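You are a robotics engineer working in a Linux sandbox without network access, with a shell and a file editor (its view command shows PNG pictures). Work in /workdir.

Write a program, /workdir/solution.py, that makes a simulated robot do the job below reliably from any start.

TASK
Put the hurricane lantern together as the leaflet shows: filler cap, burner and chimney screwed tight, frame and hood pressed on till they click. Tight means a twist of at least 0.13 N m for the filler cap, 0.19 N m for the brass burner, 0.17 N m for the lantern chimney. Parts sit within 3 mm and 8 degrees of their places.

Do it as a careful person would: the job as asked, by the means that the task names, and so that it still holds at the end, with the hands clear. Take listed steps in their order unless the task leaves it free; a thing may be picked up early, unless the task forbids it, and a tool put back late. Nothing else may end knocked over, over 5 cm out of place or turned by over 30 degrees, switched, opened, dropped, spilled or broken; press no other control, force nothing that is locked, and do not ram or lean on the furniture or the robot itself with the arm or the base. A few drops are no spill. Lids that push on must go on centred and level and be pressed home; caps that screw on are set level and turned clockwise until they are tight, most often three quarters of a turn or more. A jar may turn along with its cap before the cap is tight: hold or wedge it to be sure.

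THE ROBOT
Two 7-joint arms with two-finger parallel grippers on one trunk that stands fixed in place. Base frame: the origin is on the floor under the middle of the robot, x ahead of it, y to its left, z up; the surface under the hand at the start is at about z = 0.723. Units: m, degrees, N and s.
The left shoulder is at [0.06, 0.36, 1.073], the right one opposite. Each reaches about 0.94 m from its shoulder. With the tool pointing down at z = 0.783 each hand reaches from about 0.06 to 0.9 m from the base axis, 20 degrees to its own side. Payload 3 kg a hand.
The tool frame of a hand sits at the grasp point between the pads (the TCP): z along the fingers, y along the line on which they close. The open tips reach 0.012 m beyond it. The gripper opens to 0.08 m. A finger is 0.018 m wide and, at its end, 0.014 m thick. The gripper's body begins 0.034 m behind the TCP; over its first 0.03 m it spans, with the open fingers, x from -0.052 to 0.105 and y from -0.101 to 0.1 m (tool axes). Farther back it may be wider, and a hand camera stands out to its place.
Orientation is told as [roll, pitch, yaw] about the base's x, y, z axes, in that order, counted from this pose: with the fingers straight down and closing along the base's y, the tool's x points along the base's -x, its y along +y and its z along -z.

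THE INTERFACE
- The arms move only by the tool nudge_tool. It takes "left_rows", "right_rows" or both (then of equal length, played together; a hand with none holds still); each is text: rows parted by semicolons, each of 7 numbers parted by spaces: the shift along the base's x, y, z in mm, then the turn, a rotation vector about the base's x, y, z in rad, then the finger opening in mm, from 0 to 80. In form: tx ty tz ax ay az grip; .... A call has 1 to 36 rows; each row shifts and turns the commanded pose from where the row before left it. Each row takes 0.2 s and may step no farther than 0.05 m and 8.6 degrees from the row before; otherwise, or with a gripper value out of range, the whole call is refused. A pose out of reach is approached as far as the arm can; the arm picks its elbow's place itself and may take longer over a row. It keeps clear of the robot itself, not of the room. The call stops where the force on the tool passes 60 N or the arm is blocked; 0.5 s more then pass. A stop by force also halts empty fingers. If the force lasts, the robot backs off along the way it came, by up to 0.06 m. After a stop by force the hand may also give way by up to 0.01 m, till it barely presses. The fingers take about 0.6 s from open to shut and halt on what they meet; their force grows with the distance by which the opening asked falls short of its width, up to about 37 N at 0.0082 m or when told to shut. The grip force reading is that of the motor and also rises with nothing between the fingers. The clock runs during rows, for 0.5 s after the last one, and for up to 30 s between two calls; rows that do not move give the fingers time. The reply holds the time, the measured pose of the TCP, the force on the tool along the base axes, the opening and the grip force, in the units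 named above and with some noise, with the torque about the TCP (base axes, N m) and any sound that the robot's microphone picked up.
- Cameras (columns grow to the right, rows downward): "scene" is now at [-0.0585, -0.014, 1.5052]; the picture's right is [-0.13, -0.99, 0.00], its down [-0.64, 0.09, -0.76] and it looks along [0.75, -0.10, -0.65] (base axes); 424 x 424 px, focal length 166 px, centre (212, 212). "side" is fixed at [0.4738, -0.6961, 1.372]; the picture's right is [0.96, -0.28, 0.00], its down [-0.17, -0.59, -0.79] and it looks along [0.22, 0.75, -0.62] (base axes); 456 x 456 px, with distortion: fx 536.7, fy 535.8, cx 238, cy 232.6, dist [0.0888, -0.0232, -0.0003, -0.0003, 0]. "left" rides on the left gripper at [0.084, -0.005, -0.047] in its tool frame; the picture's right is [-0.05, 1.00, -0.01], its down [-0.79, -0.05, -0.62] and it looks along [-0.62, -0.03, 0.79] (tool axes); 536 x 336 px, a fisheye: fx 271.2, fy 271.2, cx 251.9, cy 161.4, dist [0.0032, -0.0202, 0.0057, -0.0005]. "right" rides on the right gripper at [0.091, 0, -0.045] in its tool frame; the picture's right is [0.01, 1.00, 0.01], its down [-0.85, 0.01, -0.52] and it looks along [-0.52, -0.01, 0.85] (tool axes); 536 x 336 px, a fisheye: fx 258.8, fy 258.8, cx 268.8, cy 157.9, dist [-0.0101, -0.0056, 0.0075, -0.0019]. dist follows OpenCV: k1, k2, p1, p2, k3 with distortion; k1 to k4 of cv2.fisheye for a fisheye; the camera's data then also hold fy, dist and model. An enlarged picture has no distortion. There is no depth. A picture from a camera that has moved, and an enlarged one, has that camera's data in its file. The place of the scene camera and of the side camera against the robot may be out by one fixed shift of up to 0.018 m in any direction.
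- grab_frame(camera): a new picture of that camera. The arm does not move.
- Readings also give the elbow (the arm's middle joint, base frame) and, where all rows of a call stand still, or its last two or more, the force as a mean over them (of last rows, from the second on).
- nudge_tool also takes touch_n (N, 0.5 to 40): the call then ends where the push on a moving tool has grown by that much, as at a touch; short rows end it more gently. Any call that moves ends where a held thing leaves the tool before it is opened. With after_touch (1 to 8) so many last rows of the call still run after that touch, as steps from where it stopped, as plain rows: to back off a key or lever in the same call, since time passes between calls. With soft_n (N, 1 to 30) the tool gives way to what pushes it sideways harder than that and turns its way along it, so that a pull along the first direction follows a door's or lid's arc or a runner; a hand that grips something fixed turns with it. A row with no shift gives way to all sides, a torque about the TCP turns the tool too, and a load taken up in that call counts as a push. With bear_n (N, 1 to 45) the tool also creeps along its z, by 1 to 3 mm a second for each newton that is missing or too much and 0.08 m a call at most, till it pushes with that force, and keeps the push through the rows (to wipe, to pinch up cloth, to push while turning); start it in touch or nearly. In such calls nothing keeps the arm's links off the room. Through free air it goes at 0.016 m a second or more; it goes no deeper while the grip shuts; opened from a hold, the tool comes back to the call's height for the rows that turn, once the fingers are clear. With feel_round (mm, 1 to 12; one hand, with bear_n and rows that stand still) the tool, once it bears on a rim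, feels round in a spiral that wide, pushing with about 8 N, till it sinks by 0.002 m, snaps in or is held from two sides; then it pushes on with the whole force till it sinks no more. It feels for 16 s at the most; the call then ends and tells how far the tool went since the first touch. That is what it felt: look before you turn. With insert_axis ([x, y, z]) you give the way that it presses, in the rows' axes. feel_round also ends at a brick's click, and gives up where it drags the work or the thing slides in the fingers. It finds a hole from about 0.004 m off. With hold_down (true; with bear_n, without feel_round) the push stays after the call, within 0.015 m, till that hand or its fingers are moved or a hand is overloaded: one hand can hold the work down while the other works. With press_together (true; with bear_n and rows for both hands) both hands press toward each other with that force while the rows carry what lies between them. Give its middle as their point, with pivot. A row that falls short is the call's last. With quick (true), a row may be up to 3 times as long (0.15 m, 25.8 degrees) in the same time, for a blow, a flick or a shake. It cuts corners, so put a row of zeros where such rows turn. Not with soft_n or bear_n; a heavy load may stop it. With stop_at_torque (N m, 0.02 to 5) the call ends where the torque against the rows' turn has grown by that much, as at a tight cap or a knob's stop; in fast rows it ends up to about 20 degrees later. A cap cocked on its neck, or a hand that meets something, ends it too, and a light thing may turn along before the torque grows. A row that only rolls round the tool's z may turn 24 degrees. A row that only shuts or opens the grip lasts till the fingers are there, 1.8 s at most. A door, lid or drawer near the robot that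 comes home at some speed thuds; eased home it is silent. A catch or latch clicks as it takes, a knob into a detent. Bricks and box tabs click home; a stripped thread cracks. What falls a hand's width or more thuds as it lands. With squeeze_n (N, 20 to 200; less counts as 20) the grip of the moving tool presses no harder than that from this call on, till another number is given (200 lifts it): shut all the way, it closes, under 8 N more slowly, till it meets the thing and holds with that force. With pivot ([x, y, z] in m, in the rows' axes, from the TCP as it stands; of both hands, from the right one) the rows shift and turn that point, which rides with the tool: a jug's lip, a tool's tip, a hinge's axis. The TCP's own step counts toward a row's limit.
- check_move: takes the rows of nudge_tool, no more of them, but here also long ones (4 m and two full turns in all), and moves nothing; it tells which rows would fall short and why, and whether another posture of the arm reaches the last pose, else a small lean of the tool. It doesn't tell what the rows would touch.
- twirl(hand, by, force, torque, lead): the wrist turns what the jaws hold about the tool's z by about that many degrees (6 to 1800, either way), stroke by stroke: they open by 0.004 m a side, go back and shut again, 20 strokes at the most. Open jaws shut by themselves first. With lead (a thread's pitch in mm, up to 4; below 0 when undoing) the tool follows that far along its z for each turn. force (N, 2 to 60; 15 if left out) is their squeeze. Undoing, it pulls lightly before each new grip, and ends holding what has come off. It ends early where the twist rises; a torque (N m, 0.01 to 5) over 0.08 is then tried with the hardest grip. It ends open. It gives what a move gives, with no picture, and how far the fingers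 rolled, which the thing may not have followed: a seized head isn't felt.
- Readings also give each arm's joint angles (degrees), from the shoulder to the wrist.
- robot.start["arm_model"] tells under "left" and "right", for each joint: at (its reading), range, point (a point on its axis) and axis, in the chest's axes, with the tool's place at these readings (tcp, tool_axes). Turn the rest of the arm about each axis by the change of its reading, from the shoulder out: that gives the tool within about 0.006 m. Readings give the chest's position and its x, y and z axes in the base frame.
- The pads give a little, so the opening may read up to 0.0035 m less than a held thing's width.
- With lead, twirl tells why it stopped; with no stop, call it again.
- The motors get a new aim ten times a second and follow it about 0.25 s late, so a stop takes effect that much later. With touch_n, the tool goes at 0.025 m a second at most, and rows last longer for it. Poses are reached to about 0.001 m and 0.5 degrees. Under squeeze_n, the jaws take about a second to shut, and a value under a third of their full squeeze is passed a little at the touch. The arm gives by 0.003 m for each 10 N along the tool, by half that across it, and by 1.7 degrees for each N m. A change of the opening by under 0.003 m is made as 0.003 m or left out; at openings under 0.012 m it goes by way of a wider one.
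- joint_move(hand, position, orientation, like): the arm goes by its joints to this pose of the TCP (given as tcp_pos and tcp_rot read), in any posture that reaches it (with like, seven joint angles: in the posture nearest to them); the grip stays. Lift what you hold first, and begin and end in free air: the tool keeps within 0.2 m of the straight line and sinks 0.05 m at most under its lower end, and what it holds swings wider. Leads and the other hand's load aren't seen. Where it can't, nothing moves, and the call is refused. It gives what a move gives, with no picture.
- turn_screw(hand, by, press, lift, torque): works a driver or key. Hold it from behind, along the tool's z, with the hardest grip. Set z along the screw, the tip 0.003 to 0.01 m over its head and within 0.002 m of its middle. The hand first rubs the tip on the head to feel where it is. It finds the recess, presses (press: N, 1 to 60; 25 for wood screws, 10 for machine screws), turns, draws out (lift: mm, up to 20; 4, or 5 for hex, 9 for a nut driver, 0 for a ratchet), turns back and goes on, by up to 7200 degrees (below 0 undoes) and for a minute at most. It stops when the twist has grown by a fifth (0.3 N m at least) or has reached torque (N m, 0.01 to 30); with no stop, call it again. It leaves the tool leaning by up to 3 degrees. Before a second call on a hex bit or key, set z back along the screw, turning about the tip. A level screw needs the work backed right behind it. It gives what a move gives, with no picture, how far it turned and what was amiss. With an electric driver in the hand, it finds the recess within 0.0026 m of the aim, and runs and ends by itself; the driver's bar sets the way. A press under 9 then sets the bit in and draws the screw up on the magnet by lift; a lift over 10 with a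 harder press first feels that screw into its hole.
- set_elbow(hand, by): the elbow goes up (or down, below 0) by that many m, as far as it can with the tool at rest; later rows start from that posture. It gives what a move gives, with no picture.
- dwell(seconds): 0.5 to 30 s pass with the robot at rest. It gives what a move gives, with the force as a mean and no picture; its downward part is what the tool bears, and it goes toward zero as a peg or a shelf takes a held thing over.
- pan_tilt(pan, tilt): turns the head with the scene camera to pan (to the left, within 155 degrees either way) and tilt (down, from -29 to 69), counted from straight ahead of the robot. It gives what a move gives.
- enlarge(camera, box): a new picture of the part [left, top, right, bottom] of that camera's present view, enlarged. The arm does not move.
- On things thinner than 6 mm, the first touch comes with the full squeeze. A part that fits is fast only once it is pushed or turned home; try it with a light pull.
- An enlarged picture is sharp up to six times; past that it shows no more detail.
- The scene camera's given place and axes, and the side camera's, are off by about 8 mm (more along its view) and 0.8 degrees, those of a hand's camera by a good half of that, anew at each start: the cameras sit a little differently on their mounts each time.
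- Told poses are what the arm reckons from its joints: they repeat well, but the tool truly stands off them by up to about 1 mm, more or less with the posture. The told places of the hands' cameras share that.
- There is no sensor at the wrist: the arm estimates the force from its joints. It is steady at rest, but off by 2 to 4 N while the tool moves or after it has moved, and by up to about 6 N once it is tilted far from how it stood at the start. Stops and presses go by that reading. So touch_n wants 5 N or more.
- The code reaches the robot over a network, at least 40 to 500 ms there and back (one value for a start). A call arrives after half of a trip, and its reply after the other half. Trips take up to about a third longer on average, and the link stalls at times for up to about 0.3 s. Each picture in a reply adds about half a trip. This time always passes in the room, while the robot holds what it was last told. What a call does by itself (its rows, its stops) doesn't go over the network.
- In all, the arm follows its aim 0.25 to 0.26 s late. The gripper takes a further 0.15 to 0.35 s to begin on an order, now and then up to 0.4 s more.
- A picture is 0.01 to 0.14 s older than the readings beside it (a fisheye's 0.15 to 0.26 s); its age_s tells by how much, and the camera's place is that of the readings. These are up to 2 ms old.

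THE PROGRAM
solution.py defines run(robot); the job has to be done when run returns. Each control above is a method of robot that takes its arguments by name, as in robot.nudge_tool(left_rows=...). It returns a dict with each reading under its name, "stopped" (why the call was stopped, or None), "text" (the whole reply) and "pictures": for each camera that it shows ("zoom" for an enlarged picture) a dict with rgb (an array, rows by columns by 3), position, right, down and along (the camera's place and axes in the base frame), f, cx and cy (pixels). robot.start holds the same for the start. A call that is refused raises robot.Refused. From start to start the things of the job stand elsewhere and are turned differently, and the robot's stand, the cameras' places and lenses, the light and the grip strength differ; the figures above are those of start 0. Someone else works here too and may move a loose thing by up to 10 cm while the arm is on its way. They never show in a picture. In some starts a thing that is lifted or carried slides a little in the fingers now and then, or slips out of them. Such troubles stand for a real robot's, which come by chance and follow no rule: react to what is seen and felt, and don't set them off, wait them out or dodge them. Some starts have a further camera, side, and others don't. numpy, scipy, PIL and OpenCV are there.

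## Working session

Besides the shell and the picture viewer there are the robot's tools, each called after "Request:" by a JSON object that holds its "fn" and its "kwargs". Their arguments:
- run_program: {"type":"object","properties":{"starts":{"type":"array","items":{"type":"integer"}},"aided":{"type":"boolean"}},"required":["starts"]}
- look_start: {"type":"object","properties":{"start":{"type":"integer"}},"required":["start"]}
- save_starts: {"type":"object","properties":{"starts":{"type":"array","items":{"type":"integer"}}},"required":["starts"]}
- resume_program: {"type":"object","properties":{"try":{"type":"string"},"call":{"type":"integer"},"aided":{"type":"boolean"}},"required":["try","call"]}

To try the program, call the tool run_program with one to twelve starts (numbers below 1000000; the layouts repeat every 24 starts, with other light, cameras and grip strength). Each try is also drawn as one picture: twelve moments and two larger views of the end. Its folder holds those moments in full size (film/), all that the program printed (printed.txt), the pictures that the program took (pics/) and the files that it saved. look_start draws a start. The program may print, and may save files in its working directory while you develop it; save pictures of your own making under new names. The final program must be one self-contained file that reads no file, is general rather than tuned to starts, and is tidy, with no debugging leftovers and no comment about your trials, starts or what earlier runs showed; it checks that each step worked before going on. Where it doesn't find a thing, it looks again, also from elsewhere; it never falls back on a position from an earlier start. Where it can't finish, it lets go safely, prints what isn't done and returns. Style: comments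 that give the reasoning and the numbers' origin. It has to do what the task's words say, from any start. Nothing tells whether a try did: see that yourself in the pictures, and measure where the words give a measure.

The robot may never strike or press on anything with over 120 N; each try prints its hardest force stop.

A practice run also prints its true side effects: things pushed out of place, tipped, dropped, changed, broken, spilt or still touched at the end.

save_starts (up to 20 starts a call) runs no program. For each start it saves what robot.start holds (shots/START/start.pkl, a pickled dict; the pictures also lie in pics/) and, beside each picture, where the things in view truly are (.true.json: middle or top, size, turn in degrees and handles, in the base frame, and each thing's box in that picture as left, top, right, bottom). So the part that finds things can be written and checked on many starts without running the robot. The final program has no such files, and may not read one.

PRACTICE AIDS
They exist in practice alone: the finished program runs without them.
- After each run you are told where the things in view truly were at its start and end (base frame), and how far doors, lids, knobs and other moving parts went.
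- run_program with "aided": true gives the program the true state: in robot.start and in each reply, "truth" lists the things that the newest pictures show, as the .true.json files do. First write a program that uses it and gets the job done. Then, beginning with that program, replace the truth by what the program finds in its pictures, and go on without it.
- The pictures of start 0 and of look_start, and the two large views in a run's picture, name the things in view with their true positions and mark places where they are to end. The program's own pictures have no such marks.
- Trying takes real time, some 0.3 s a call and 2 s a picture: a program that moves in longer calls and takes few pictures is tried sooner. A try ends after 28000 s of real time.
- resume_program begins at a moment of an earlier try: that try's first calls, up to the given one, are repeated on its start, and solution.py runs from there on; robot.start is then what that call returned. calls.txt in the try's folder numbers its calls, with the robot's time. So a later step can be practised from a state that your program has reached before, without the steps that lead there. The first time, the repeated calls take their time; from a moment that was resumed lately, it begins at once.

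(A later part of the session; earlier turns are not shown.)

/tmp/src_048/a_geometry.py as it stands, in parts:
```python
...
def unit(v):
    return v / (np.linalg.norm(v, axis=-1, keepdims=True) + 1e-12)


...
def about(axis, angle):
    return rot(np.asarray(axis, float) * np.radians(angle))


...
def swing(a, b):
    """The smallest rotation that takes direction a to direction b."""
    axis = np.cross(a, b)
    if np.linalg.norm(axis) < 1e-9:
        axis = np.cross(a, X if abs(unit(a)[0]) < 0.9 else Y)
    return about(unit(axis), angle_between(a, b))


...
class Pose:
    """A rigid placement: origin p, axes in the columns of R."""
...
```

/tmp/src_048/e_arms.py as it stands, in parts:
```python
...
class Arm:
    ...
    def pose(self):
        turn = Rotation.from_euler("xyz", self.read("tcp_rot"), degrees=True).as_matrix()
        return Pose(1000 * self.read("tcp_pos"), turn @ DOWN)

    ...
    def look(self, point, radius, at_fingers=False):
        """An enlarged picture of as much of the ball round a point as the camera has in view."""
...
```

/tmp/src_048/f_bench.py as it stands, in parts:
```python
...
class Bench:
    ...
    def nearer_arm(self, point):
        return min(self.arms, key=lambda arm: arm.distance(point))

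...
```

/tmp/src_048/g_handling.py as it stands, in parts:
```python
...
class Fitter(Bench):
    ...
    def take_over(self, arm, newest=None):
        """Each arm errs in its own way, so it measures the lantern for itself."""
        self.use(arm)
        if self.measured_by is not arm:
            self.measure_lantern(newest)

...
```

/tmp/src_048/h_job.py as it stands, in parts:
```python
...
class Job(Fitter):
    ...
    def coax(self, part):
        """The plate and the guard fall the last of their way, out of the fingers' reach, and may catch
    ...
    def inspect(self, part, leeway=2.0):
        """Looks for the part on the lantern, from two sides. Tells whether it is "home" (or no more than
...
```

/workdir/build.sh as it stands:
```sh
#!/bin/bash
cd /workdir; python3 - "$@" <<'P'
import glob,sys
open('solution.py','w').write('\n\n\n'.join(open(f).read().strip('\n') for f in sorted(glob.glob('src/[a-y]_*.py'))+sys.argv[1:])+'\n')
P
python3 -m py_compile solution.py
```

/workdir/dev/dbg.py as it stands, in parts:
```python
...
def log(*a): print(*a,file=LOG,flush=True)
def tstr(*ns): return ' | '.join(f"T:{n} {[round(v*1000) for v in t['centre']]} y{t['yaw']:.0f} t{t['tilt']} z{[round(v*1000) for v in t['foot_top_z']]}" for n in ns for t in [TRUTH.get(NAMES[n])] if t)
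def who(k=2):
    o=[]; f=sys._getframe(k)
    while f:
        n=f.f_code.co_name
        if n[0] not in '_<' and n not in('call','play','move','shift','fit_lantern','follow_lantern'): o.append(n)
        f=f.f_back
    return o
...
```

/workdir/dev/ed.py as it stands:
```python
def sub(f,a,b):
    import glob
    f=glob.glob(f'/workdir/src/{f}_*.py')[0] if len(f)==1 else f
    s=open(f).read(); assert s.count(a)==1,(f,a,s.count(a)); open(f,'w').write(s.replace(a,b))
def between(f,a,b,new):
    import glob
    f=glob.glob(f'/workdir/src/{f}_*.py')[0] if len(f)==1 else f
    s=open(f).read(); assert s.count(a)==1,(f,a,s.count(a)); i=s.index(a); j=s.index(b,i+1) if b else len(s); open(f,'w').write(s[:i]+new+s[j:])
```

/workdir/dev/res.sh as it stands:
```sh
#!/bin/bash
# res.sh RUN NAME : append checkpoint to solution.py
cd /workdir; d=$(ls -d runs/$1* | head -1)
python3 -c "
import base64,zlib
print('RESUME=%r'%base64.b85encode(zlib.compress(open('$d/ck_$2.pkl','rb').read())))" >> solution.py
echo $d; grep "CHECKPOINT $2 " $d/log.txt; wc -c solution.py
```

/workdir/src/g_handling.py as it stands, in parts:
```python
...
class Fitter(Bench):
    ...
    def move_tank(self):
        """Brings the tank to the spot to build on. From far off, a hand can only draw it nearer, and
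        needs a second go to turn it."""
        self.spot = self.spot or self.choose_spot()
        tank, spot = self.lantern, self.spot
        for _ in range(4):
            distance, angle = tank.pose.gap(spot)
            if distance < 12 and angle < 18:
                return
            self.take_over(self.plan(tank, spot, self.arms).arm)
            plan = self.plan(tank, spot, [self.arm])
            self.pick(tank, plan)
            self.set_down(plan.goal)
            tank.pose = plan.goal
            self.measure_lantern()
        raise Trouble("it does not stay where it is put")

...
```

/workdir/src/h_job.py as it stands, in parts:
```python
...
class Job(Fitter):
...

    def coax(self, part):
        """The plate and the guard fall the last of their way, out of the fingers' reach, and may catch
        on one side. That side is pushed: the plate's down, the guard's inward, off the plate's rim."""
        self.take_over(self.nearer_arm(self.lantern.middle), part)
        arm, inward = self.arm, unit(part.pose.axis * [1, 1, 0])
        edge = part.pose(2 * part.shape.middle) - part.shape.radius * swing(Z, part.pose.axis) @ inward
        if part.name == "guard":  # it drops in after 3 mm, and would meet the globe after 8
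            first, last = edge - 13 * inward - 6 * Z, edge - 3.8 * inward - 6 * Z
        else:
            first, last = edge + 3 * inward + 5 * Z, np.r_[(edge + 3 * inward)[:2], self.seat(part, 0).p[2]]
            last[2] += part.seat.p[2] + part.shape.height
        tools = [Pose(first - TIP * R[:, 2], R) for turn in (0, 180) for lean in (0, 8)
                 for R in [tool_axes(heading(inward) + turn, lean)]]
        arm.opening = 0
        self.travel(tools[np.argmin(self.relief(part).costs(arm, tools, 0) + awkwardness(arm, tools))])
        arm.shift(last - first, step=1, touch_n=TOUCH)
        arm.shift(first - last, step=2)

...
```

```bash
cd /workdir && d=$(ls -d runs/050_start144); sed -n '/CHECKPOINT globe/,/CHECKPOINT frame/p' $d/log.txt | cut -c1-260 | head -150
```

```text
CHECKPOINT globe call 464
  #465 travel t989/5.4  l [ 449.6 419. 1013.6] [0. 0.4 0. ] F[-0.2 -1.3 0.2] Mz0.03 w79.7 
  #466 travel t995/4.7  r [724.1 -34.8 903.3] [ 0. -0.1 0.9] F[-3.6 -2.6 2.7] Mz0.28 w80.0 
  #468 travel t999/2.8  r [732.5 -42.6 903.8] [-0.1 0. 51. ] F[-0.9 -1.3 1.3] Mz0.17 w80.0 
 fit measure_lantern ? [736.7 -29.1 729.3] d [0.1 1.3 0.8] tilt 0.0  sup 0.77 
 fit measure_lantern tank [736.5 -29.6 729.6] d [-0.3 -0.5  0.3] tilt 0.0 yaw -91.7 sup 0.57 err[-0.5  0.4  0.6] t0
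>> locate globe (1721s)
  #470 travel t1004/4.0  r [ 802.6 -170.9 883.3] [ -0.1 -10. -11. ] F[-1.5 0.2 0.6] Mz0.09 w80.0 
  #472 travel t1009/3.2  r [ 811.6 -190.7 882.9] [-0.1 -9.9 38.5] F[-0.7 -1.4 0.8] Mz0.1 w80.0 
 fit locate globe [ 828.4 -171.   729.3] d [ 0.2 -0.3 -0.1] tilt 0.2  sup 0.40 err[0.3 1.1 0.2] t0
 fit locate globe [ 828.4 -171.   729.3] d [ 0.1 -0.2 -0. ] tilt 0.2  sup 0.40 err[0.3 1.1 0.2] t0
 fit locate globe [ 828.3 -170.9  729.2] d [-0.1  0.1 -0. ] tilt 0.0  sup 0.39 err[0.3 1.1 0.2] t0
>> pick globe (1731s)
<< plan right lean 10 cost 0.3 w48  from tilt 0 T:globe [828, -172, 765] y-132 t0 z[729, 800]
  #474 travel t1012/2.7  r [ 828.6 -171.4 829.7] [ 0. -10.1 15.1] F[-0.7 -0.2 0.3] Mz-0.07 w63.0 
  #475 travel t1014/1.3  r [ 828.8 -171.3 822.5] [ 0. -10.1 15.1] F[-1.8 -0.2 0.8] Mz0.12 w63.0 
 fit pick globe [ 828.4 -170.6  729.2] d [ 0.1  0.3 -0. ] tilt 0.1  sup 0.40 err[0.3 1.4 0.2] t0
  #477 pick t1016/1.4  r [ 829. -170.2 822.4] [ 0. -10.1 15.1] F[-2.2 -0.5 1.5] Mz0.05 w63.0 
  #478 pick t1018/1.8 {'touch_n': 6} r [ 829. -170.4 806.3] [ 0. -10.1 15.1] F[-3.2 -1.2 2.3] Mz0.09 w63.0 
  #479 pick t1020/3.6 {'squeeze_n': 20} r [ 829. -170.5 806.3] [ 0.1 -10.1 15.1] F[-2.3 -1.3 2.5] Mz0.1 w48.6 
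  #480 pick t1022/3.9  r [ 829. -170.1 825.6] [ 0. -10.1 15.1] F[-1.9 -2. -1.4] Mz0.08 w48.6 
 fit check_hold globe [ 828.4 -170.5  748.7] d [-0.  -0.2  0.1] tilt 0.1  sup 0.42 err[0.4 0.5 0.6] t0
 fit check_hold globe [ 828.4 -170.5  748.6] d [ 0.  -0.2  3.1] tilt 0.1  sup 0.42 err[0.4 0.6 0.6] t0
 fit check_hold globe [ 830.2 -170.2  746.9] d [1.8 0.  4.3] tilt 3.4  sup 0.32 err[ 0.1  0.6 -2.8] t0
 fit check_hold globe [ 829.1 -170.   743.5] d [0.7 0.3 4. ] tilt 0.3  sup 0.17 err[ 1.   0.9 -4.6] t0
 fit check_hold globe [ 828.4 -170.5  748.7] d [-0. -0.  0.] tilt 0.1  sup 0.42 err[0.3 0.5 0.6] t0
>> insert globe (1749s)
  #482 travel t1027/5.9  r [737.8 -28.5 901.2] [ 0. -10.2 28.3] F[-0.6 -1.2 -0.7] Mz0.15 w48.6 
  #483 travel t1029/2.5  r [738.1 -28.6 882.5] [ 0. -10.2 28.3] F[-0.3 -0.3 0.8] Mz-0.09 w48.6 
 fit check_hold globe [737.5 -28.8 805.9] d [-0.2  0.2  0.3] tilt 0.3  sup 0.42 err[-0.6  1.2  0.7] t0
 fit check_hold globe [737.5 -28.8 805.9] d [-0.2  0.2  3.3] tilt 0.3  sup 0.42 err[-0.6  1.2  0.7] t0
 fit check_hold globe [738.6 -28.3 803.9] d [0.9 0.8 4.4] tilt 1.2  sup 0.32 err[-0.1  1.4 -1.6] t0
 fit check_hold globe [738.9 -28.7 799.5] d [1.2 0.4 2.9] tilt 1.5  sup 0.21 err[-0.   1.3 -6.2] t0
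 fit check_hold globe [737.5 -28.9 805.9] d [-0.1 -0.   0. ] tilt 0.3  sup 0.42 err[-0.7  1.2  0.8] t0
 fit sight_lantern tank [736.4 -29.6 729.9] d [-0.1  0.1  0.3] tilt 0.0 yaw -91.8 sup 0.48 err[-0.6  0.4  0.9] t0
  #486 lower t1032/2.6  r [738.1 -28.7 873.6] [ 0. -10.2 28.3] F[-3. -3. 0.2] Mz0.06 w48.6 
  #487 lower t1034/10.4 {'touch_n': 6} r [738.6 -28.4 864.6] [ 0.1 -10.3 28.3] F[-0.7 -2.3 3.4] Mz0.08 w48.6 
 fit sight_lantern tank [736.5 -29.6 729.6] d [ 0.1  0.  -0.3] tilt 0.0 yaw -91.9 sup 0.49 err[-0.5  0.4  0.6] t0
  #489 insert t1036/21.2  r [737.6 -28.7 864.8] [ 0.1 -10.4 28.3] F[ 0.2 -2.2 4.4] Mz0.09 w48.6 
  #490 ease t1038/12.4  r [737.9 -29.1 864.7] [ 0.1 -10.3 28.2] F[-1.8 -1.3 1. ] Mz0.06 w63.7 
  #491 release t1041/1.9  r [737.9 -29.2 889.1] [ 0.1 -10.3 28.2] F[-2.6 -1.5 -0.8] Mz0.06 w63.7 
>> inspect globe (1814s)
  #492 travel t1044/2.5  r [705.2 -34.7 965.4] [ 0.1 -0.2 1.3] F[ 0. -1.8 2.3] Mz0.1 w79.7 
  #494 travel t1048/2.8  r [720.5 -57.4 965.2] [ 0. -0.2 51. ] F[-1.8 0.1 1.3] Mz0.26 w79.7 
 fit measure_lantern ? [736.7 -29.2 728.7] d [ 0.2  0.4 -0.9] tilt 0.0  sup 0.71 
 fit measure_lantern tank [736.5 -29.6 729.3] d [-0.2 -0.4  0.6] tilt 0.0 yaw -91.7 sup 0.58 err[-0.5  1.4  0.3] t0
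 fit inspect globe [737.2 -29.2 787.6] d [0.7 0.4 0.1] tilt 0.0  sup 0.38 err[-0.8  0.8 -0.4] t0
 fit inspect globe [737.2 -29.2 787.6] d [ 0.7  0.4 -4.8] tilt 0.0  sup 0.38 err[-0.8  0.8 -0.4] t0
 fit inspect globe [740.8 -29.7 784.2] d [  4.3  -0.1 -15.2] tilt 1.7  sup 0.21 err[ 2.9  1.3 -4.6] t0
<< inspect globe high home off [0.7 0.4 0.1] tilt 0.0 T:tank [737, -31, 752] y-92 t0 z[729, 775] | T:globe [738, -30, 823] y-119 t0 z[788, 859]
  #496 assemble t1051/2.6 {'seconds': 0.5}  
CHECKPOINT guard call 496
>> locate guard (1827s)
  #497 travel t1056/3.6  r [ 804. -288.6 872.5] [ 0.1 -0.1 -19.4] F[-1.2 -0.9 1.4] Mz0.1 w79.7 
  #499 travel t1060/2.8  r [ 809. -291.9 872. ] [-0.1 0. 30.8] F[-1.6 -1.9 2. ] Mz0.1 w79.7 
 fit locate guard [ 811.6 -284.8  728.3] d [ 2.   0.7 -0.9] tilt 0.4  sup 0.69 err[0.4 1.2 0. ] t0
 fit locate guard [ 811.6 -284.8  728.3] d [ 0.8  0.1 -0. ] tilt 0.4  sup 0.69 err[0.4 1.2 0. ] t0
 fit locate guard [ 811.5 -284.8  728.3] d [-0.1 -0.   0. ] tilt 0.0  sup 0.69 err[0.5 1.2 0.3] t0
>> pick guard (1838s)
<< plan right lean 0 cost 0.0 w3  from tilt 0 T:guard [811, -286, 752] y-138 t0 z[728, 777]
  #501 travel t1064/3.2  r [ 802.3 -249.1 802.7] [ 0. 0.3 14.9] F[-0.9 -1.2 1.5] Mz0.17 w49.6 
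  #502 travel t1065/1.2  r [ 801.9 -249. 796.5] [-0.1 -0.1 14.9] F[-1.1 -0.6 1.3] Mz0.04 w28.5 
 fit pick guard [ 811.8 -285.   728.1] d [ 0.3 -0.3 -0.3] tilt 0.3  sup 0.61 err[ 0.6  1.  -0.1] t0
  #504 pick t1068/1.4  r [ 801.8 -248.8 795.8] [-0.1 0. 14.9] F[-0.7 -2. 2.5] Mz0.02 w19.5 
  #505 pick t1070/1.9 {'touch_n': 6} r [ 801.8 -249.6 779.7] [-0.1 0. 14.9] F[-3.2 -1.3 2.9] Mz0.1 w19.5 
  #506 pick t1071/2.8 {'squeeze_n': 200} r [ 801.8 -249.6 779.8] [-0.1 0. 14.9] F[-3.2 -1.3 2.9] Mz0.1 w2.6 
  #507 pick t1073/4.5  r [ 802. -249.7 799.8] [-0.1 0. 14.9] F[-1.3 -1.8 -1.2] Mz0.15 w2.6 
 fit check_hold guard [ 811.4 -285.1  748.9] d [-0.6  0.3  0.8] tilt 0.3  sup 0.54 err[0.4 0.8 0.7] t0
 fit check_hold guard [ 811.4 -285.1  748.9] d [-0.6  0.3  3.9] tilt 0.3  sup 0.54 err[0.3 0.9 0.7] t0
 fit check_hold guard [ 811.4 -285.   749. ] d [-0.6  0.3  6.9] tilt 0.3  sup 0.54 err[0.3 0.9 0.8] t0
 fit check_hold guard [ 812.8 -285.4  746. ] d [ 0.8 -0.1  6.9] tilt 0.6  sup 0.45 err[ 1.6  0.5 -2.4] t0
 fit check_hold guard [ 811.2 -284.9  749.1] d [-0.3  0.2  0.3] tilt 0.3  sup 0.55 err[0.1 1.  0.9] t0
>> insert guard (1856s)
  #509 travel t1079/6.8  r [720.4 2.6 924.9] [ 0. 0.2 28.2] F[-1. -0.6 1.4] Mz0.12 w2.6 
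  #510 travel t1080/2.0  r [720.5 2.6 921.1] [ 0. 0.2 28.2] F[-1.8 -1. 0.6] Mz0.02 w2.6 
 fit check_hold guard [737.7 -29.3 870.2] d [0.1 0.4 0.1] tilt 0.5  sup 0.55 err[-0.3  0.5  0.9] t1
 fit check_hold guard [737.7 -29.3 870.2] d [0.1 0.4 3. ] tilt 0.5  sup 0.55 err[-0.3  0.5  0.8] t1
 fit check_hold guard [737.7 -29.3 870.2] d [0.1 0.4 6. ] tilt 0.5  sup 0.55 err[-0.3  0.5  0.9] t1
 fit check_hold guard [737.6 -29.3 867.7] d [0.  0.3 6.6] tilt 0.5  sup 0.43 err[-0.3  0.5 -1.6] t1
 fit check_hold guard [737.7 -29.3 870.2] d [-0.  0.  0.] tilt 0.5  sup 0.55 err[-0.3  0.5  0.9] t1
 fit sight_lantern tank [736.6 -29.7 729.4] d [ 0.1 -0.1  0.1] tilt 0.0 yaw -91.7 sup 0.56 err[-0.4  1.3  0.4] t0
  #513 lower t1084/2.8  r [720.1 3.2 911.8] [-0.4 0.5 28.2] F[-1. -1.9 2.1] Mz0.14 w2.6 
  #514 lower t1089/8.9 {'touch_n': 6} r [720.6 3.2 871.8] [-0.4 0.5 28.2] F[-2.4 -0.5 2.5] Mz-0.01 w2.6 
  #515 ease t1091/3.5  r [720.8 3.2 873. ] [-0.4 0.5 28.2] F[-2.5 -2.2 2.2] Mz0.1 w18.6 
  #516 release t1093/2.0  r [720.7 3.2 897.3] [-0.4 0.5 28.2] F[-2.5 0.6 1.3] Mz0.14 w18.6 
>> inspect guard (1885s)
  #517 travel t1096/2.9  r [705.3 -34.9 966. ] [ 0.1 -0.1 1.2] F[-1.4 -0.4 -0.6] Mz0.13 w79.7 
  #519 travel t1100/2.9  r [720.4 -57.2 965.5] [ 0. 0. 51.] F[-3. -1.7 0.9] Mz0.05 w79.7 
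 fit measure_lantern ? [737.4 -29.  727.1] d [ 0.8  0.6 -2.3] tilt 0.0  sup 0.62 
 fit measure_lantern tank [736.4 -29.6 729.5] d [-1.  -0.6  2.5] tilt 0.0 yaw -91.6 sup 0.56 err[-0.6  1.4  0.5] t0
 fit inspect guard [737.5 -29.  787.4] d [ 1.1  0.6 -0.2] tilt 0.1  sup 0.67 err[0.4 1.  0.4] t0
 fit inspect guard [737.5 -29.  787.4] d [ 1.1  0.6 -5.2] tilt 0.1  sup 0.67 err[0.4 1.  0.4] t0
 fit inspect guard [737.5 -29.  787.4] d [  1.1   0.6 -12.2] tilt 0.1  sup 0.67 err[0.4 1.  0.4] t0
<< inspect guard high home off [ 1.1  0.6 -0.2] tilt 0.1 T:tank [737, -31, 752] y-92 t0 z[729, 775] | T:guard [737, -30, 811] y-124 t0 z[787, 835]
  #521 assemble t1104/2.6 {'seconds': 0.5}  
CHECKPOINT frame call 521
```

```bash
cd /workdir; python3 - <<'P'
import glob
d='runs/049_start144/'
fs=sorted(glob.glob(d+'pics/*_zoom.png'),key=lambda f:int(f.split('/')[-1].split('_')[0]))
k=0
out=[]
for l in open(d+'calls.txt'):
    w=l.split()
    s=' '.join(w[:2]+[w[3][:5]]) if len(w)>3 else l
    if 'enlarge' in l: s+=':'+fs[k].split('/')[-1].split('_')[0]; k+=1
    if w[0].isdigit() and 480<int(w[0])<560: out.append(s)
print(' | '.join(out))
P
cat dev/x3.py; cat dev/ed.py; sed -n 1,256p src/e_arms.py
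```

```text
481 1062.1 nudge | 482 1062.5 enlar:536 | 483 1068.8 nudge | 484 1069.2 enlar:538 | 485 1072.8 nudge | 486 1073.2 enlar:540 | 487 1076.8 nudge | 488 1078.3 nudge | 489 1078.7 enlar:543 | 490 1080.5 nudge | 491 1082.6 nudge | 492 1084.0 nudge | 493 1086.1 nudge | 494 1086.5 enlar:548 | 495 1091.6 nudge | 496 1093.1 nudge | 497 1093.5 enlar:551 | 498 1094.2 enlar:552 | 499 1096.1 nudge | 500 1101.6 nudge | 501 1103.7 nudge | 502 1105.8 nudge | 503 1109.0 nudge | 504 1109.4 enlar:558 | 505 1112.9 nudge | 506 1113.3 enlar:560 | 507 1119.0 nudge | 508 1120.4 set_e | 509 1122.5 nudge | 510 1125.8 nudge | 511 1128.1 nudge | 512 1133.5 nudge | 513 1133.9 enlar:568 | 514 1137.4 nudge | 515 1137.8 enlar:570 | 516 1143.6 nudge | 517 1145.8 nudge | 518 1149.1 nudge | 519 1151.3 nudge | 520 1157.0 nudge | 521 1157.3 enlar:576 | 522 1160.9 nudge | 523 1161.3 enlar:578 | 524 1167.5 nudge | 525 1169.6 nudge | 526 1172.9 nudge | 527 1175.2 nudge | 528 1180.6 nudge | 529 1181.0 enlar:585 | 530 1184.6 nudge | 531 1185.0 enlar:587 | 532 1190.9 nudge | 533 1193.0 nudge | 534 1196.3 nudge | 535 1198.6 nudge | 536 1204.2 nudge | 537 1204.6 enlar:593 | 538 1208.1 nudge | 539 1208.5 enlar:595 | 540 1212.2 nudge | 541 1214.7 nudge | 542 1220.2 nudge | 543 1223.8 nudge | 544 1224.1 enlar:600 | 545 1224.7 enlar:601 | 546 1225.2 enlar:602 | 547 1225.8 enlar:603 | 548 1229.5 nudge | 549 1229.8 enlar:605 | 550 1230.4 enlar:606 | 551 1231.0 enlar:607 | 552 1231.5 enlar:608 | 553 1236.0 nudge | 554 1239.9 nudge | 555 1240.3 enlar:611 | 556 1240.9 enlar:612 | 557 1241.4 enlar:613 | 558 1241.9 enlar:614 | 559 1245.7 nudge
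_rake=Job.rake
def _xrake(self,g,f):
    _rake(self,g,f); self.locate(g); print(tstr('guard'),self.behind_board(g)); _rake(self,g,f)
Job.rake=_xrake
def sub(f,a,b):
    import glob
    f=glob.glob(f'/workdir/src/{f}_*.py')[0] if len(f)==1 else f
    s=open(f).read(); assert s.count(a)==1,(f,a,s.count(a)); open(f,'w').write(s.replace(a,b))
def between(f,a,b,new):
    import glob
    f=glob.glob(f'/workdir/src/{f}_*.py')[0] if len(f)==1 else f
    s=open(f).read(); assert s.count(a)==1,(f,a,s.count(a)); i=s.index(a); j=s.index(b,i+1) if b else len(s); open(f,'w').write(s[:i]+new+s[j:])
# --------------------------------------------------------------------------------------
# The arms: their reach, their bulk, their moves and their cameras.
# --------------------------------------------------------------------------------------

class Trouble(Exception):
    """A step did not go as planned."""


class Box:
    def __init__(self, pose, low, high):
        self.pose, self.low, self.high = pose, np.minimum(low, high), np.maximum(low, high)

    def hides(self, points, eye, margin=1.5):
        p = self.pose.local(points)
        ray = self.pose.local(eye) - p + 1e-9
        a, b = (self.low - margin - p) / ray, (self.high + margin - p) / ray
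        return np.maximum(np.minimum(a, b).max(-1), 0) < np.minimum(np.maximum(a, b).min(-1), 1)


# Corners in tool axes, from the data sheet and from pictures that one hand took of the other.
# A finger's y counts from its pad's face.
FINGER = [((-9, 0, -8), (9, 14.5, 12)), ((-10, 5, -17), (10, 21, -8)), ((-10.5, 7, -36), (10.5, 26, -17))]
PALM = [((-21, -102, -105), (21, 102, -34)), ((-53, -18, -90), (0, 18, -45)),
        ((-46, -46, -270), (46, 46, -100)), ((-75, 0, -155), (0, 75, -105))]
CAMERA = [((72, -22, -92), (116, 22, -47)), ((20, -8, -105), (80, 8, -65))]
# Balls that cover the forearm, which passes the wrist on one side: how far behind it, how far aside, radius.
FOREARM = [(0, 0, 65), (0, 80, 60), (80, 75, 60), (160, 45, 65), (240, 5, 70)]
FULL_STRETCH = 717.0  # shoulder to wrist; the links add up to 719


def finger_corners(opening):
    return [[(x, side * (y + opening / 2), z) for x, y, z in corners] for corners in FINGER for side in (1, -1)]


def hand_points(opening):
    """Points all over the hand, closer on the fingers."""
    points = []
    for boxes, spacing in ((finger_corners(opening), 4), (PALM + CAMERA, 12)):
        for low, high in boxes:
            block = grid(*(np.linspace(a, b, 2 + int(abs(b - a) / spacing)) for a, b in zip(low, high)))
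            points.append(block[((block == low) | (block == high)).any(1)])
    return np.vstack(points)


def finger_outline(opening):
    """The straight edges of the fingers that their own hand's camera sees, measured in its pictures."""
    lines = opening / 2 * Y + np.array([
        [(8.8, 9.7, -4.9), (8.8, 9.6, 10.35)], [(8.8, 1.5, 10.35), (8.8, 14.5, 10.35)],
        [(8.8, 8.7, -4.9), (-8.8, 8.7, -5.1)], [(-8.8, 1.5, -5.1), (-8.8, 8.7, -5.1)],
        [(8.8, 1.5, -4.9), (8.8, 8.7, -4.9)], [(-8.8, 7.8, -5.1), (-10, 16.9, -21)],
        [(8.8, 14.5, 10.35), (8.8, 14.7, -4.9)], [(8.8, 15.8, -4.9), (10.4, 26.75, -24)]])
    return Shape([Lines(lines), Lines(lines * [1, -1, 1])])


class Link:
    """The line to the robot, with its newest readings and the clicks heard so far."""

    def __init__(self, robot):
        self.robot, self.readings, self.clicks = robot, robot.start, 0

    def call(self, name, **arguments):
        try:
            reply = getattr(self.robot, name)(**arguments)
        except self.robot.Refused as refusal:
            raise Trouble(f"{name} was refused: {refusal}")
        if "left_tcp_pos" in reply:
            self.readings = reply
        self.clicks += bool(re.search("heard:.*(snap|click)", reply["text"]))
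        return reply


class Arm:
    def __init__(self, link, name):
        self.link, self.name = link, name
        self.side = 1 if name == "left" else -1
        self.opening = 80.0
        start = link.robot.start
        chest = Pose(1000 * np.array(start["chest position"]), np.array(start["chest axes"]).T)
        model = start["arm_model"][name]
        self.zero = np.radians(model["at"])
        self.low, self.high = np.radians(model["range"]).T
        self.pivots = chest(1000 * np.array(model["point"]))
        self.axes = unit(np.array(model["axis"])) @ chest.R.T
        self.zero_tool = chest @ Pose(1000 * np.array(model["tcp"]), np.array(model["tool_axes"]).T)
        self.shoulder = self.pivots[0]
        picture = start["pictures"][name]
        self.lens = picture["f"], np.array([picture["cx"], picture["cy"]]), picture["rgb"].shape[1::-1]
        self.camera_seat = self.pose.inverse() @ camera_pose(picture)
        self.mount = Mount()
        self.aim = self.pose  # rows count from this commanded pose; the tool hunts round it by 0.5 mm

    # ---- readings

    def read(self, what):
        return np.array(self.link.readings[f"{self.name}_{what}"], float)

    @property
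    def pose(self):
        turn = Rotation.from_euler("xyz", self.read("tcp_rot"), degrees=True).as_matrix()
        return Pose(1000 * self.read("tcp_pos"), turn @ DOWN)

    @property
    def width(self):
        return 1000 * float(self.read("gripper_width"))

    @property
    def force(self):
        return self.read("wrist_force")

    @property
    def twist(self):
        return self.read("wrist_torque")[2]

    def rolled(self, start):
        return heading(start.R.T @ self.aim.R[:, 0])

    def bearing(self, point):
        return heading(point - self.shoulder)

    def distance(self, points):
        return np.linalg.norm((points - self.shoulder)[..., :2], axis=-1)

    # ---- reach

    def chain(self, joints):
        """Tool pose and joint axes for many postures at once."""
        R, p = np.eye(3)[None].repeat(len(joints), 0), np.zeros((len(joints), 3))
        axes, pivots = [], []
        for axis, pivot, turn in zip(self.axes, self.pivots, (joints - self.zero).T):
            axes.append(R @ axis)
            pivots.append(R @ pivot + p)
            R = R @ rot(turn[:, None] * axis)
            p = pivots[-1] - R @ pivot
        return R @ self.zero_tool.p + p, R @ self.zero_tool.R, np.stack(axes, 1), np.stack(pivots, 1)

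    def solve(self, poses):
        """Postures for tool poses, and the slack of each: how many mm the arm could still stretch,
        less if a joint is near its stop (1 mm a degree). Below 0 the pose is out of reach."""
        p, R = np.array([pose.p for pose in poses]), np.array([pose.R for pose in poses])
        usual = np.radians([0, 35, 0, 95, 0, 50, 0])  # elbow up, hand down over the table
        joints = usual[None].repeat(len(p), 0)
        joints[:, 0] = np.arctan2(*(p - self.shoulder)[:, 1::-1].T) * self.axes[0, 2]
        _, now, axes, _ = self.chain(joints)
        own = now.transpose(0, 2, 1) @ R
        roll = np.arctan2(own[:, 1, 0] - own[:, 0, 1], own[:, 0, 0] + own[:, 1, 1])
        middle = (self.low[6] + self.high[6]) / 2
        roll *= np.sign((axes[:, 6] * now[:, :, 2]).sum(1))
        joints[:, 6] = middle + np.radians(wrap(np.degrees(roll - middle)))
        for _ in range(25):
            at, now, axes, pivots = self.chain(joints)
            miss = np.c_[(p - at) / 300, rotvec(R @ now.transpose(0, 2, 1))]
            slopes = np.concatenate([np.cross(axes, at[:, None] - pivots) / 300, axes], 2)
            normal = slopes.transpose(0, 2, 1) @ slopes + 0.002 * np.eye(6)
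            step = (slopes @ np.linalg.solve(normal, miss[..., None]))[..., 0]
            joints = joints + step / np.maximum(1, np.abs(step).max(1, keepdims=True) / 0.4)
            joints[:, 3] = np.maximum(joints[:, 3], np.radians(30))  # the arm is straight at 27
        stretch = FULL_STRETCH - np.linalg.norm(pivots[:, 4] + p - at - self.shoulder, axis=1)
        stops = np.degrees(np.minimum(joints - self.low, self.high - joints).min(1)) - 4
        slack = np.minimum(stretch, stops)
        return joints, np.where(np.linalg.norm(miss, axis=1) < 0.01, slack, np.minimum(slack, -1))

    def bulk(self, poses, joints, points):
        """Where the points that ride with the tool are at each pose, and the forearm's underside."""
        _, _, axes, pivots = self.chain(joints)
        wrist, back = pivots[:, 4], -axes[:, 4] * np.sign(self.axes[4] @ (self.pivots[4] - self.pivots[3]))
        dome = unit(grid(range(-3, 4), range(-3, 4), (-3, -1)))
        balls = [(wrist + behind * back - aside * axes[:, 5])[:, None] + radius * dome
                 for behind, aside, radius in FOREARM]
        return np.concatenate([[pose(points) for pose in poses], *balls], 1, dtype=np.float32)

    # ---- moves

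    def move(self, *poses, step=5.0, turn=8.0, jaws=None, **options):
        """Goes through the poses with at most step mm and turn degrees a row, comes to rest, and then
        sets the jaws. Tells whether one of the stops that were asked for ended the move."""
        rows, first = [], self.aim
        for pose in poses:
            distance, angle = self.aim.gap(pose)
            count = max(1, int(np.ceil(max(distance / step, angle / turn))))
            rows += [(*(pose.p - self.aim.p) / count, *rotvec(pose.R @ self.aim.R.T) / count, self.opening)] * count
            self.aim = pose
        rows += [(0, 0, 0, 0, 0, 0, self.opening)] * (2 if poses else 0)
        if jaws is not None:
            self.opening = min(jaws, 80.0)
            rows.append((0, 0, 0, 0, 0, 0, self.opening))
        last, self.aim = self.aim, first
        for start in range(0, len(rows), 36):
            text = ";".join(" ".join(f"{value:.5f}" for value in row) for row in rows[start:start + 36])
            reply = self.link.call("nudge_tool", **{f"{self.name}_rows": text}, **options)
            stopped = reply["stopped"] or "out of reach" in reply["text"] and "it is out of reach"
            if stopped:
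                self.aim = self.pose
                if "row's line" in reply["text"]:  # a touch leaves the commanded pose on its line
                    way = last.p - first.p
                    self.aim = first.toward(last, (self.pose.p - first.p) @ way / (way @ way))
                if "asked" in stopped and options.keys() & {"touch_n", "stop_at_torque"}:
                    return True
                raise Trouble(stopped)
        self.aim = last
        return False

    def shift(self, by, **options):
        return self.move(self.aim.moved(by), **options)

    def roll(self, angle, turn, **options):
        """About the fingers' axis; clockwise, seen from the wrist, for an angle above 0."""
        return self.move(self.aim @ Pose(R=about(Z, angle)), turn=turn, **options)

    def ease(self, **options):
        """Takes all load off the tool."""
        self.move(self.pose, **options)

    def raise_elbow(self):
        """The elbow wanders sideways, by the third joint, but the plans reckon with it up."""
        for _ in range(2):  # a call brings it back by about 30 degrees
            if abs(self.read("joint angles")[2]) > 25:
                self.link.call("set_elbow", hand=self.name, by=0.2)

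    def unwind(self):
        """In free air: back to the usual posture, if the shoulder has flipped round as the arm folded."""
        if abs(self.read("joint angles")[2]) > 80:
            self.link.call("joint_move", hand=self.name, position=self.read("tcp_pos").tolist(),
                           orientation=self.read("tcp_rot").tolist(),
                           like=np.degrees(self.solve([self.pose])[0][0]).tolist())
            self.aim = self.pose

    def press(self, push, unloaded, rounds=4):
        """Bears down with this push (N) and with none sideways, or till something gives way.
        unloaded is the force reading in free air.
        Far out, the arm gives by 0.55 mm a newton and, as it does, strays outward by 0.3 of that."""
        outward, level = unit((self.pose.p - self.shoulder) * [1, 1, 0]), self.pose.p[2]
        for _ in range(rounds):
            force = self.force - unloaded
            if (abs(push - force[2]) < 3 and np.hypot(*force[:2]) < 4) or self.pose.p[2] < level - 1:
                break
            self.shift(0.55 * (force[2] - push) * (Z + 0.3 * outward) + 0.15 * force * [1, 1, 0])

    def feel_round(self, width):
        """On a rim, feels round in a spiral this wide (mm), till the tool sinks or gives up."""
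        rows = {f"{self.name}_rows": ";".join([f"0 0 0 0 0 0 {self.opening}"] * 3)}
        self.link.call("nudge_tool", **rows, bear_n=8, feel_round=width, insert_axis=[0, 0, -1])
        self.aim = self.pose

    # ---- pictures

    def look(self, point, radius, at_fingers=False):
        """An enlarged picture of as much of the ball round a point as the camera has in view."""
        q = self.mount.correct(self.pose @ self.camera_seat).local(point)
        f, centre, size = self.lens
        half = np.clip(f * np.arcsin(min(1, radius / np.linalg.norm(q))), size[0] / 12, size[1] / 2)
        middle = centre + f * np.arctan2(np.hypot(q[0], q[1]), q[2]) * unit(q[:2])
        middle = np.clip(middle, half, np.array(size) - half)
        box = [int(value) for value in (*(middle - half), *(middle + half))]
        picture = self.link.call("enlarge", camera=self.name, box=box)["pictures"]["zoom"]
        blockers = [] if at_fingers else finger_corners(self.width) + PALM[:1]
        return View(picture, self.mount, [Box(self.pose, *corners) for corners in blockers])
```

```bash
cd /workdir && cat > dev/x4.py <<'P'
def _prep(self):
    for a in self.arms: a.aim=a.pose; a.opening=min(80,a.width)
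    self.lantern.pose=Pose([743.5,-26,729.4],about(Z,-89)); g=self.loose[0]; g.handled=True; g.pose=self.lantern.pose@g.seat
    self.arm=self.arms[1]; return g
_shift=Arm.shift
def _xshift(self,by,**k):
    r=_shift(self,by,**k)
    if who()[0]=='coax': j=JOB[0]; self.look(j.loose[0].middle,60); log('   PUSH',r,tstr('plate','globe','guard'))
    return r
Arm.shift=_xshift
def _xassemble(self):
    g=_prep(self)
    s=self.inspect(g)
    for _ in range(2):
        if s=='askew': self.coax(g); s=self.inspect(g)
    print(s)
    raise Halt
Job.assemble=_xassemble
P
./build.sh dev/dbg.py dev/x4.py && dev/res.sh 050_start144 guard
```

```text
runs/050_start144
CHECKPOINT guard call 496
133318 solution.py
```

Request:
{"fn": "resume_program", "kwargs": {"try": "049_start144", "call": 502, "aided": true}}

```text
start 144: the program ran to its end; ended at 1167 s after 25 calls; force stops 0; side effects: none; picture: runs/051_start144/film.png
truly, at the start (base frame, m): lantern tank middle [0.787, -0.013, 0.752], turned 20.0 degrees; wick holder middle [0.911, 0.139, 0.755], turned -23.0 degrees; burner cone middle [0.774, 0.088, 0.753], turned -47.0 degrees; globe plate middle [0.838, 0.209, 0.745], turned 110.0 degrees; glass globe middle [0.828, -0.172, 0.765], turned -132.0 degrees; wire guard middle [0.811, -0.286, 0.752], turned -138.0 degrees; filler cap middle [0.613, 0.128, 0.73], turned -158.0 degrees; brass burner middle [0.699, 0.157, 0.744], turned 106.0 degrees; lantern frame middle [0.657, -0.251, 0.748], turned -167.0 degrees; lantern chimney middle [0.668, -0.115, 0.745], turned -79.0 degrees; lantern hood middle [0.538, -0.065, 0.737], turned 80.0 degrees; grey felt board middle [0.77, -0.047, 0.745], turned -95.0 degrees; teal pile middle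 [0.806, 0.44, 0.773], turned -94.0 degrees; yellow baby t-shirt middle [0.747, -0.502, 0.759], its own corners (two of the hem, then the upper outer ends) [[0.712, -0.519, 0.733], [0.701, -0.454, 0.728], [0.71, -0.439, 0.728], [0.808, -0.556, 0.728]], the middle of its top edge [0.738, -0.465, 0.76], 21% lying open; folded baby t-shirt middle [0.812, 0.438, 0.753], turned -93.0 degrees; pink washing basket middle [0.741, -0.496, 0.752], turned -94.0 degrees
truly, at the end (base frame, m): lantern tank middle [0.745, -0.032, 0.752], turned -90.0 degrees; wick holder middle [0.746, -0.032, 0.781], turned -67.0 degrees; burner cone middle [0.745, -0.03, 0.785], turned -56.0 degrees; globe plate middle [0.745, -0.03, 0.789], turned 71.0 degrees; glass globe middle [0.745, -0.03, 0.823], turned -124.0 degrees; wire guard middle [0.745, -0.029, 0.814], turned -123.0 degrees; filler cap middle [0.705, -0.032, 0.768], turned -147.0 degrees; brass burner middle [0.745, -0.032, 0.776], turned -87.0 degrees; lantern frame middle [0.657, -0.25, 0.748], turned -167.0 degrees; lantern chimney middle [0.668, -0.114, 0.745], turned -79.0 degrees; lantern hood middle [0.538, -0.065, 0.737], turned 80.0 degrees; grey felt board middle [0.77, -0.047, 0.745], turned -95.0 degrees; lantern leaflet middle [1.046, 0.047, 0.85], turned -90.0 degrees; teal pile middle [0.806, 0.44, 0.773], turned -94.0 degrees; folded baby t-shirt middle [0.812, 0.438, 0.753], turned -93.0 degrees
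askew
calls 521 1607s
```

```bash
cd /workdir; d=$(ls -dt runs/* | head -1); echo $d; grep -v "fit measure" $d/log.txt | cut -c1-250
```

```text
runs/051_start144
>> inspect guard (1502s)
  #497 travel t1110/2.7  r [711.9 -30.7 965.1] [-0.1 0.1 1. ] F[-1.4 -1.3 0.8] Mz0.17 w80.0 
  #499 travel t1114/2.0  r [727.4 -52.4 964.8] [-0.2 0.1 50.8] F[-2.5 -1.3 1.1] Mz0.1 w80.0 
 fit inspect guard [747.4 -35.  791. ] d [ 2.  -4.2  3.4] tilt 5.6  sup 0.68 err[0.4 1.  2.3] t6
 fit inspect guard [747.4 -35.  791. ] d [ 2.  -4.2 -1.6] tilt 5.6  sup 0.68 err[0.4 1.  2.3] t6
 fit inspect guard [747.4 -35.  791. ] d [ 2.  -4.2 -8.6] tilt 5.6  sup 0.68 err[0.4 1.  2.3] t6
<< inspect guard high askew off [ 2.  -4.2  3.4] tilt 5.6 T:tank [745, -32, 752] y-90 t0 z[729, 775] | T:guard [746, -34, 815] y-124 t6 z[785, 844]
  #501 travel t1121/4.1  r [767.1 -78.1 886.3] [ -0.1 -8.1 114.9] F[-1.2 -2.1 0.9] Mz0.11 w0.0 
  #502 raise_elbow t1122/1.1 {'by': 0.2} r [767.1 -78.3 886.4] [ -0.1 -8.1 114.8] F[-2.1 -0.3 3.3] Mz0.1 w0.0 ['right hand out of reach, approached as far as the arm can: row 1']
  #503 travel t1124/1.5  r [767. -78.1 846.9] [ -0.1 -8.1 114.8] F[-0.5 -1.9 2.6] Mz0.14 w0.0 
  #504 coax t1127/14.7 {'touch_n': 6} r [762.8 -70.7 847. ] [ -0.1 -8.1 114.8] F[-1. -4.7 2. ] Mz0.16 w0.0 
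   PUSH False T:plate [745, -31, 789] y72 t0 z[785, 793] | T:globe [745, -31, 823] y-123 t0 z[788, 859] | T:guard [744, -29, 816] y-124 t7 z[785, 846]
  #506 coax t1130/14.2  r [766.5 -78.9 846.5] [ 0. -8.1 114.9] F[-0.8 -0.8 -0.1] Mz0.01 w0.0 
   PUSH False T:plate [745, -31, 789] y72 t0 z[785, 793] | T:globe [745, -31, 823] y-123 t0 z[788, 859] | T:guard [745, -30, 814] y-123 t5 z[786, 843]
>> inspect guard (1553s)
  #508 travel t1137/4.7  r [713.9 -35.8 965.6] [0.1 0. 0.7] F[-1. -0.2 -1.2] Mz0.17 w80.0 
  #510 travel t1141/3.0  r [729.3 -58.9 965.6] [ 0.1 0. 50.8] F[-2.8 1.4 2.1] Mz-0.02 w80.0 
 fit inspect guard [745.2 -30.7 790.1] d [0.  0.1 2.8] tilt 4.5  sup 0.68 err[-0.3  1.1  1.2] t5
 fit inspect guard [745.2 -30.7 790.1] d [ 0.   0.1 -2.2] tilt 4.5  sup 0.68 err[-0.3  1.1  1.2] t5
 fit inspect guard [745.2 -30.7 790.1] d [ 0.   0.1 -9.2] tilt 4.5  sup 0.68 err[-0.3  1.1  1.2] t5
<< inspect guard high askew off [0.  0.1 2.8] tilt 4.5 T:tank [745, -32, 752] y-90 t0 z[729, 775] | T:guard [745, -30, 814] y-123 t5 z[786, 843]
  #512 travel t1147/4.7  r [757.9 -77.8 886.2] [ 0.1 -8. 104.7] F[-1.9 -1.7 1.5] Mz0.02 w0.0 
  #513 travel t1149/1.6  r [757.4 -78.2 845.2] [ 0.1 -8. 104.6] F[ 0.2 -0.4 3.5] Mz0.08 w0.0 
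  #514 coax t1152/8.5 {'touch_n': 6} r [755.4 -69.4 845.8] [ 0.1 -8. 104.7] F[-1.7 -3. 2.1] Mz0.17 w0.0 
   PUSH False T:plate [745, -29, 790] y71 t3 z[783, 798] | T:globe [744, -27, 824] y-124 t3 z[786, 863] | T:guard [744, -27, 815] y-124 t8 z[784, 847]
  #516 coax t1155/8.7  r [757.9 -78. 845.4] [ 0.1 -8. 104.6] F[-0.4 -1.9 1.8] Mz0.25 w0.0 
   PUSH False T:plate [745, -30, 789] y71 t0 z[785, 793] | T:globe [745, -30, 823] y-124 t0 z[788, 859] | T:guard [745, -29, 814] y-123 t5 z[786, 843]
>> inspect guard (1594s)
  #518 travel t1162/4.3  r [714.3 -35.8 964.7] [0. 0.2 0.9] F[-0.8 -1.8 1.6] Mz0.23 w80.0 
  #520 travel t1166/2.7  r [728.9 -57.9 964.6] [ 0.3 0. 50.7] F[-2.9 -0.2 1.6] Mz0.21 w80.0 
 fit inspect guard [745.4 -30.1 790.8] d [0.4 0.8 2.9] tilt 5.0  sup 0.66 err[-0.4  0.8  1.5] t5
 fit inspect guard [745.4 -30.1 790.8] d [ 0.4  0.8 -2.1] tilt 5.0  sup 0.66 err[-0.4  0.8  1.5] t5
 fit inspect guard [745.4 -30.1 790.8] d [ 0.4  0.8 -9.1] tilt 5.0  sup 0.66 err[-0.4  0.8  1.5] t5
<< inspect guard high askew off [0.4 0.8 2.9] tilt 5.0 T:tank [745, -32, 752] y-90 t0 z[729, 775] | T:guard [745, -29, 814] y-123 t5 z[786, 843]
END 1607s {'nudge_tool': 77, 'enlarge': 15, 'set_elbow': 1}
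```

```bash
cd /workdir && cat > dev/e_.py <<'P'
from ed import *
between('h','    def coax(self, part):','        else:\n            first, last = edge + 3','''    def coax(self, part, again):
        """The plate and the guard fall the last of their way, out of the fingers' reach, and may catch
        on one side. That side is pushed: the plate's down, the guard's inward, off the plate's rim.
        If the globe's belly is in the way of that, a push from the other side levers the guard's foot in."""
        self.take_over(self.nearer_arm(self.lantern.middle), part)
        arm, inward = self.arm, unit(part.pose.axis * [1, 1, 0]) * (-1 if again and part.name == "guard" else 1)
        edge = part.pose(2 * part.shape.middle) - part.shape.radius * swing(Z, part.pose.axis) @ inward
        if part.name == "guard":  # it drops in after 3 mm, and its ring would meet the globe after 8
            first, last = edge - 13 * inward - 6 * Z, edge - 3.8 * inward - 6 * Z
''')
sub('h','''        for _ in range(4):
            if state == "askew" and part.off_axis:
                self.coax(part)''','''        for again in (False, True) * 2:
            if state == "askew" and part.off_axis:
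                self.coax(part, again)''')
P
cd dev && python3 e_.py && cd .. && sed -i 's/self.coax(g);/self.coax(g,True);/' dev/x4.py && ./build.sh dev/dbg.py dev/x4.py && dev/res.sh 050_start144 guard; grep -l "coax" runs/*/log.txt | while read f; do echo $f; grep -B3 -A12 -m1 " coax " $f | grep "<< inspect" | cut -c1-70;  done 2>/dev/null | tail -70
```

```text
runs/050_start144
CHECKPOINT guard call 496
133514 solution.py
runs/022_start8/log.txt
runs/027_start12/log.txt
<< inspect guard high askew off [ 0.4 -0.9  2.7] tilt 4.0 T:tank [733,
runs/031_start66/log.txt
<< inspect guard high home off [-2.  -0.3 -0.6] tilt 0.1 T:tank [704, 
runs/034_start24/log.txt
<< inspect guard high askew off [ 10.7  -2.8 -13.4] tilt 8.5 T:tank [7
runs/035_start37/log.txt
<< inspect guard high askew off [ 2.2 -0.5  6.1] tilt 5.3 T:tank [761,
<< inspect guard high askew off [ 1.1 -0.1  5.9] tilt 8.2 T:tank [761,
runs/037_start75/log.txt
<< inspect guard high home off [-1.4  0.3 -0.2] tilt 0.2 T:tank [731, 
runs/037_start84/log.txt
<< inspect guard high home off [ 0.1 -0.4 -0.6] tilt 0.0 T:tank [732, 
runs/038_start88/log.txt
<< inspect guard high askew off [ 1.1 -0.9  3.3] tilt 5.2 T:tank [724,
runs/040_start103/log.txt
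<< inspect guard high home off [-0.2  2.2 -0.4] tilt 0.1 T:tank [727, 
runs/040_start109/log.txt
<< inspect guard high askew off [-0.8 -0.8  1.4] tilt 2.7 T:tank [766,
runs/044_start118/log.txt
<< inspect guard high home off [ 1.9  1.3 -0.6] tilt 0.1 T:tank [679, 
runs/044_start121/log.txt
<< inspect guard high askew off [ 0.  -1.3  3.1] tilt 5.1 T:tank [745,
<< inspect guard high home off [ 2.2  1.2 -0.2] tilt 0.1 T:tank [745, 
runs/044_start88/log.txt
<< inspect guard high home off [-1.1  1.5 -0.4] tilt 0.2 T:tank [724, 
runs/047_start123/log.txt
<< inspect guard high home off [ 0.  -1.6 -0.3] tilt 0.0 T:tank [731, 
runs/051_start144/log.txt
<< inspect guard high askew off [0.  0.1 2.8] tilt 4.5 T:tank [745, -3
```

Request:
{"fn": "resume_program", "kwargs": {"try": "049_start144", "call": 502, "aided": true}}

```text
start 144: the program ran to its end; ended at 1165 s after 24 calls; force stops 0; side effects: none; picture: runs/052_start144/film.png
truly, at the start (base frame, m): lantern tank middle [0.787, -0.013, 0.752], turned 20.0 degrees; wick holder middle [0.911, 0.139, 0.755], turned -23.0 degrees; burner cone middle [0.774, 0.088, 0.753], turned -47.0 degrees; globe plate middle [0.838, 0.209, 0.745], turned 110.0 degrees; glass globe middle [0.828, -0.172, 0.765], turned -132.0 degrees; wire guard middle [0.811, -0.286, 0.752], turned -138.0 degrees; filler cap middle [0.613, 0.128, 0.73], turned -158.0 degrees; brass burner middle [0.699, 0.157, 0.744], turned 106.0 degrees; lantern frame middle [0.657, -0.251, 0.748], turned -167.0 degrees; lantern chimney middle [0.668, -0.115, 0.745], turned -79.0 degrees; lantern hood middle [0.538, -0.065, 0.737], turned 80.0 degrees; grey felt board middle [0.77, -0.047, 0.745], turned -95.0 degrees; teal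 pile middle [0.806, 0.44, 0.773], turned -94.0 degrees; yellow baby t-shirt middle [0.747, -0.502, 0.759], its own corners (two of the hem, then the upper outer ends) [[0.712, -0.519, 0.733], [0.701, -0.454, 0.728], [0.71, -0.439, 0.728], [0.808, -0.556, 0.728]], the middle of its top edge [0.738, -0.465, 0.76], 21% lying open; folded baby t-shirt middle [0.812, 0.438, 0.753], turned -93.0 degrees; pink washing basket middle [0.741, -0.496, 0.752], turned -94.0 degrees
truly, at the end (base frame, m): lantern tank middle [0.747, -0.035, 0.752], turned -90.0 degrees; wick holder middle [0.747, -0.035, 0.781], turned -67.0 degrees; burner cone middle [0.747, -0.036, 0.785], turned -57.0 degrees; globe plate middle [0.747, -0.036, 0.789], turned 71.0 degrees; glass globe middle [0.747, -0.037, 0.823], turned -124.0 degrees; wire guard middle [0.748, -0.037, 0.815], turned -125.0 degrees; filler cap middle [0.706, -0.035, 0.768], turned -147.0 degrees; brass burner middle [0.747, -0.035, 0.776], turned -87.0 degrees; lantern frame middle [0.658, -0.251, 0.748], turned -167.0 degrees; lantern chimney middle [0.668, -0.115, 0.745], turned -79.0 degrees; lantern hood middle [0.538, -0.065, 0.737], turned 80.0 degrees; grey felt board middle [0.77, -0.047, 0.745], turned -95.0 degrees; lantern leaflet middle [1.046, 0.047, 0.85], turned -90.0 degrees; teal pile middle [0.806, 0.44, 0.773], turned -94.0 degrees; folded baby t-shirt middle [0.812, 0.438, 0.753], turned -93.0 degrees
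askew
calls 520 98s
```

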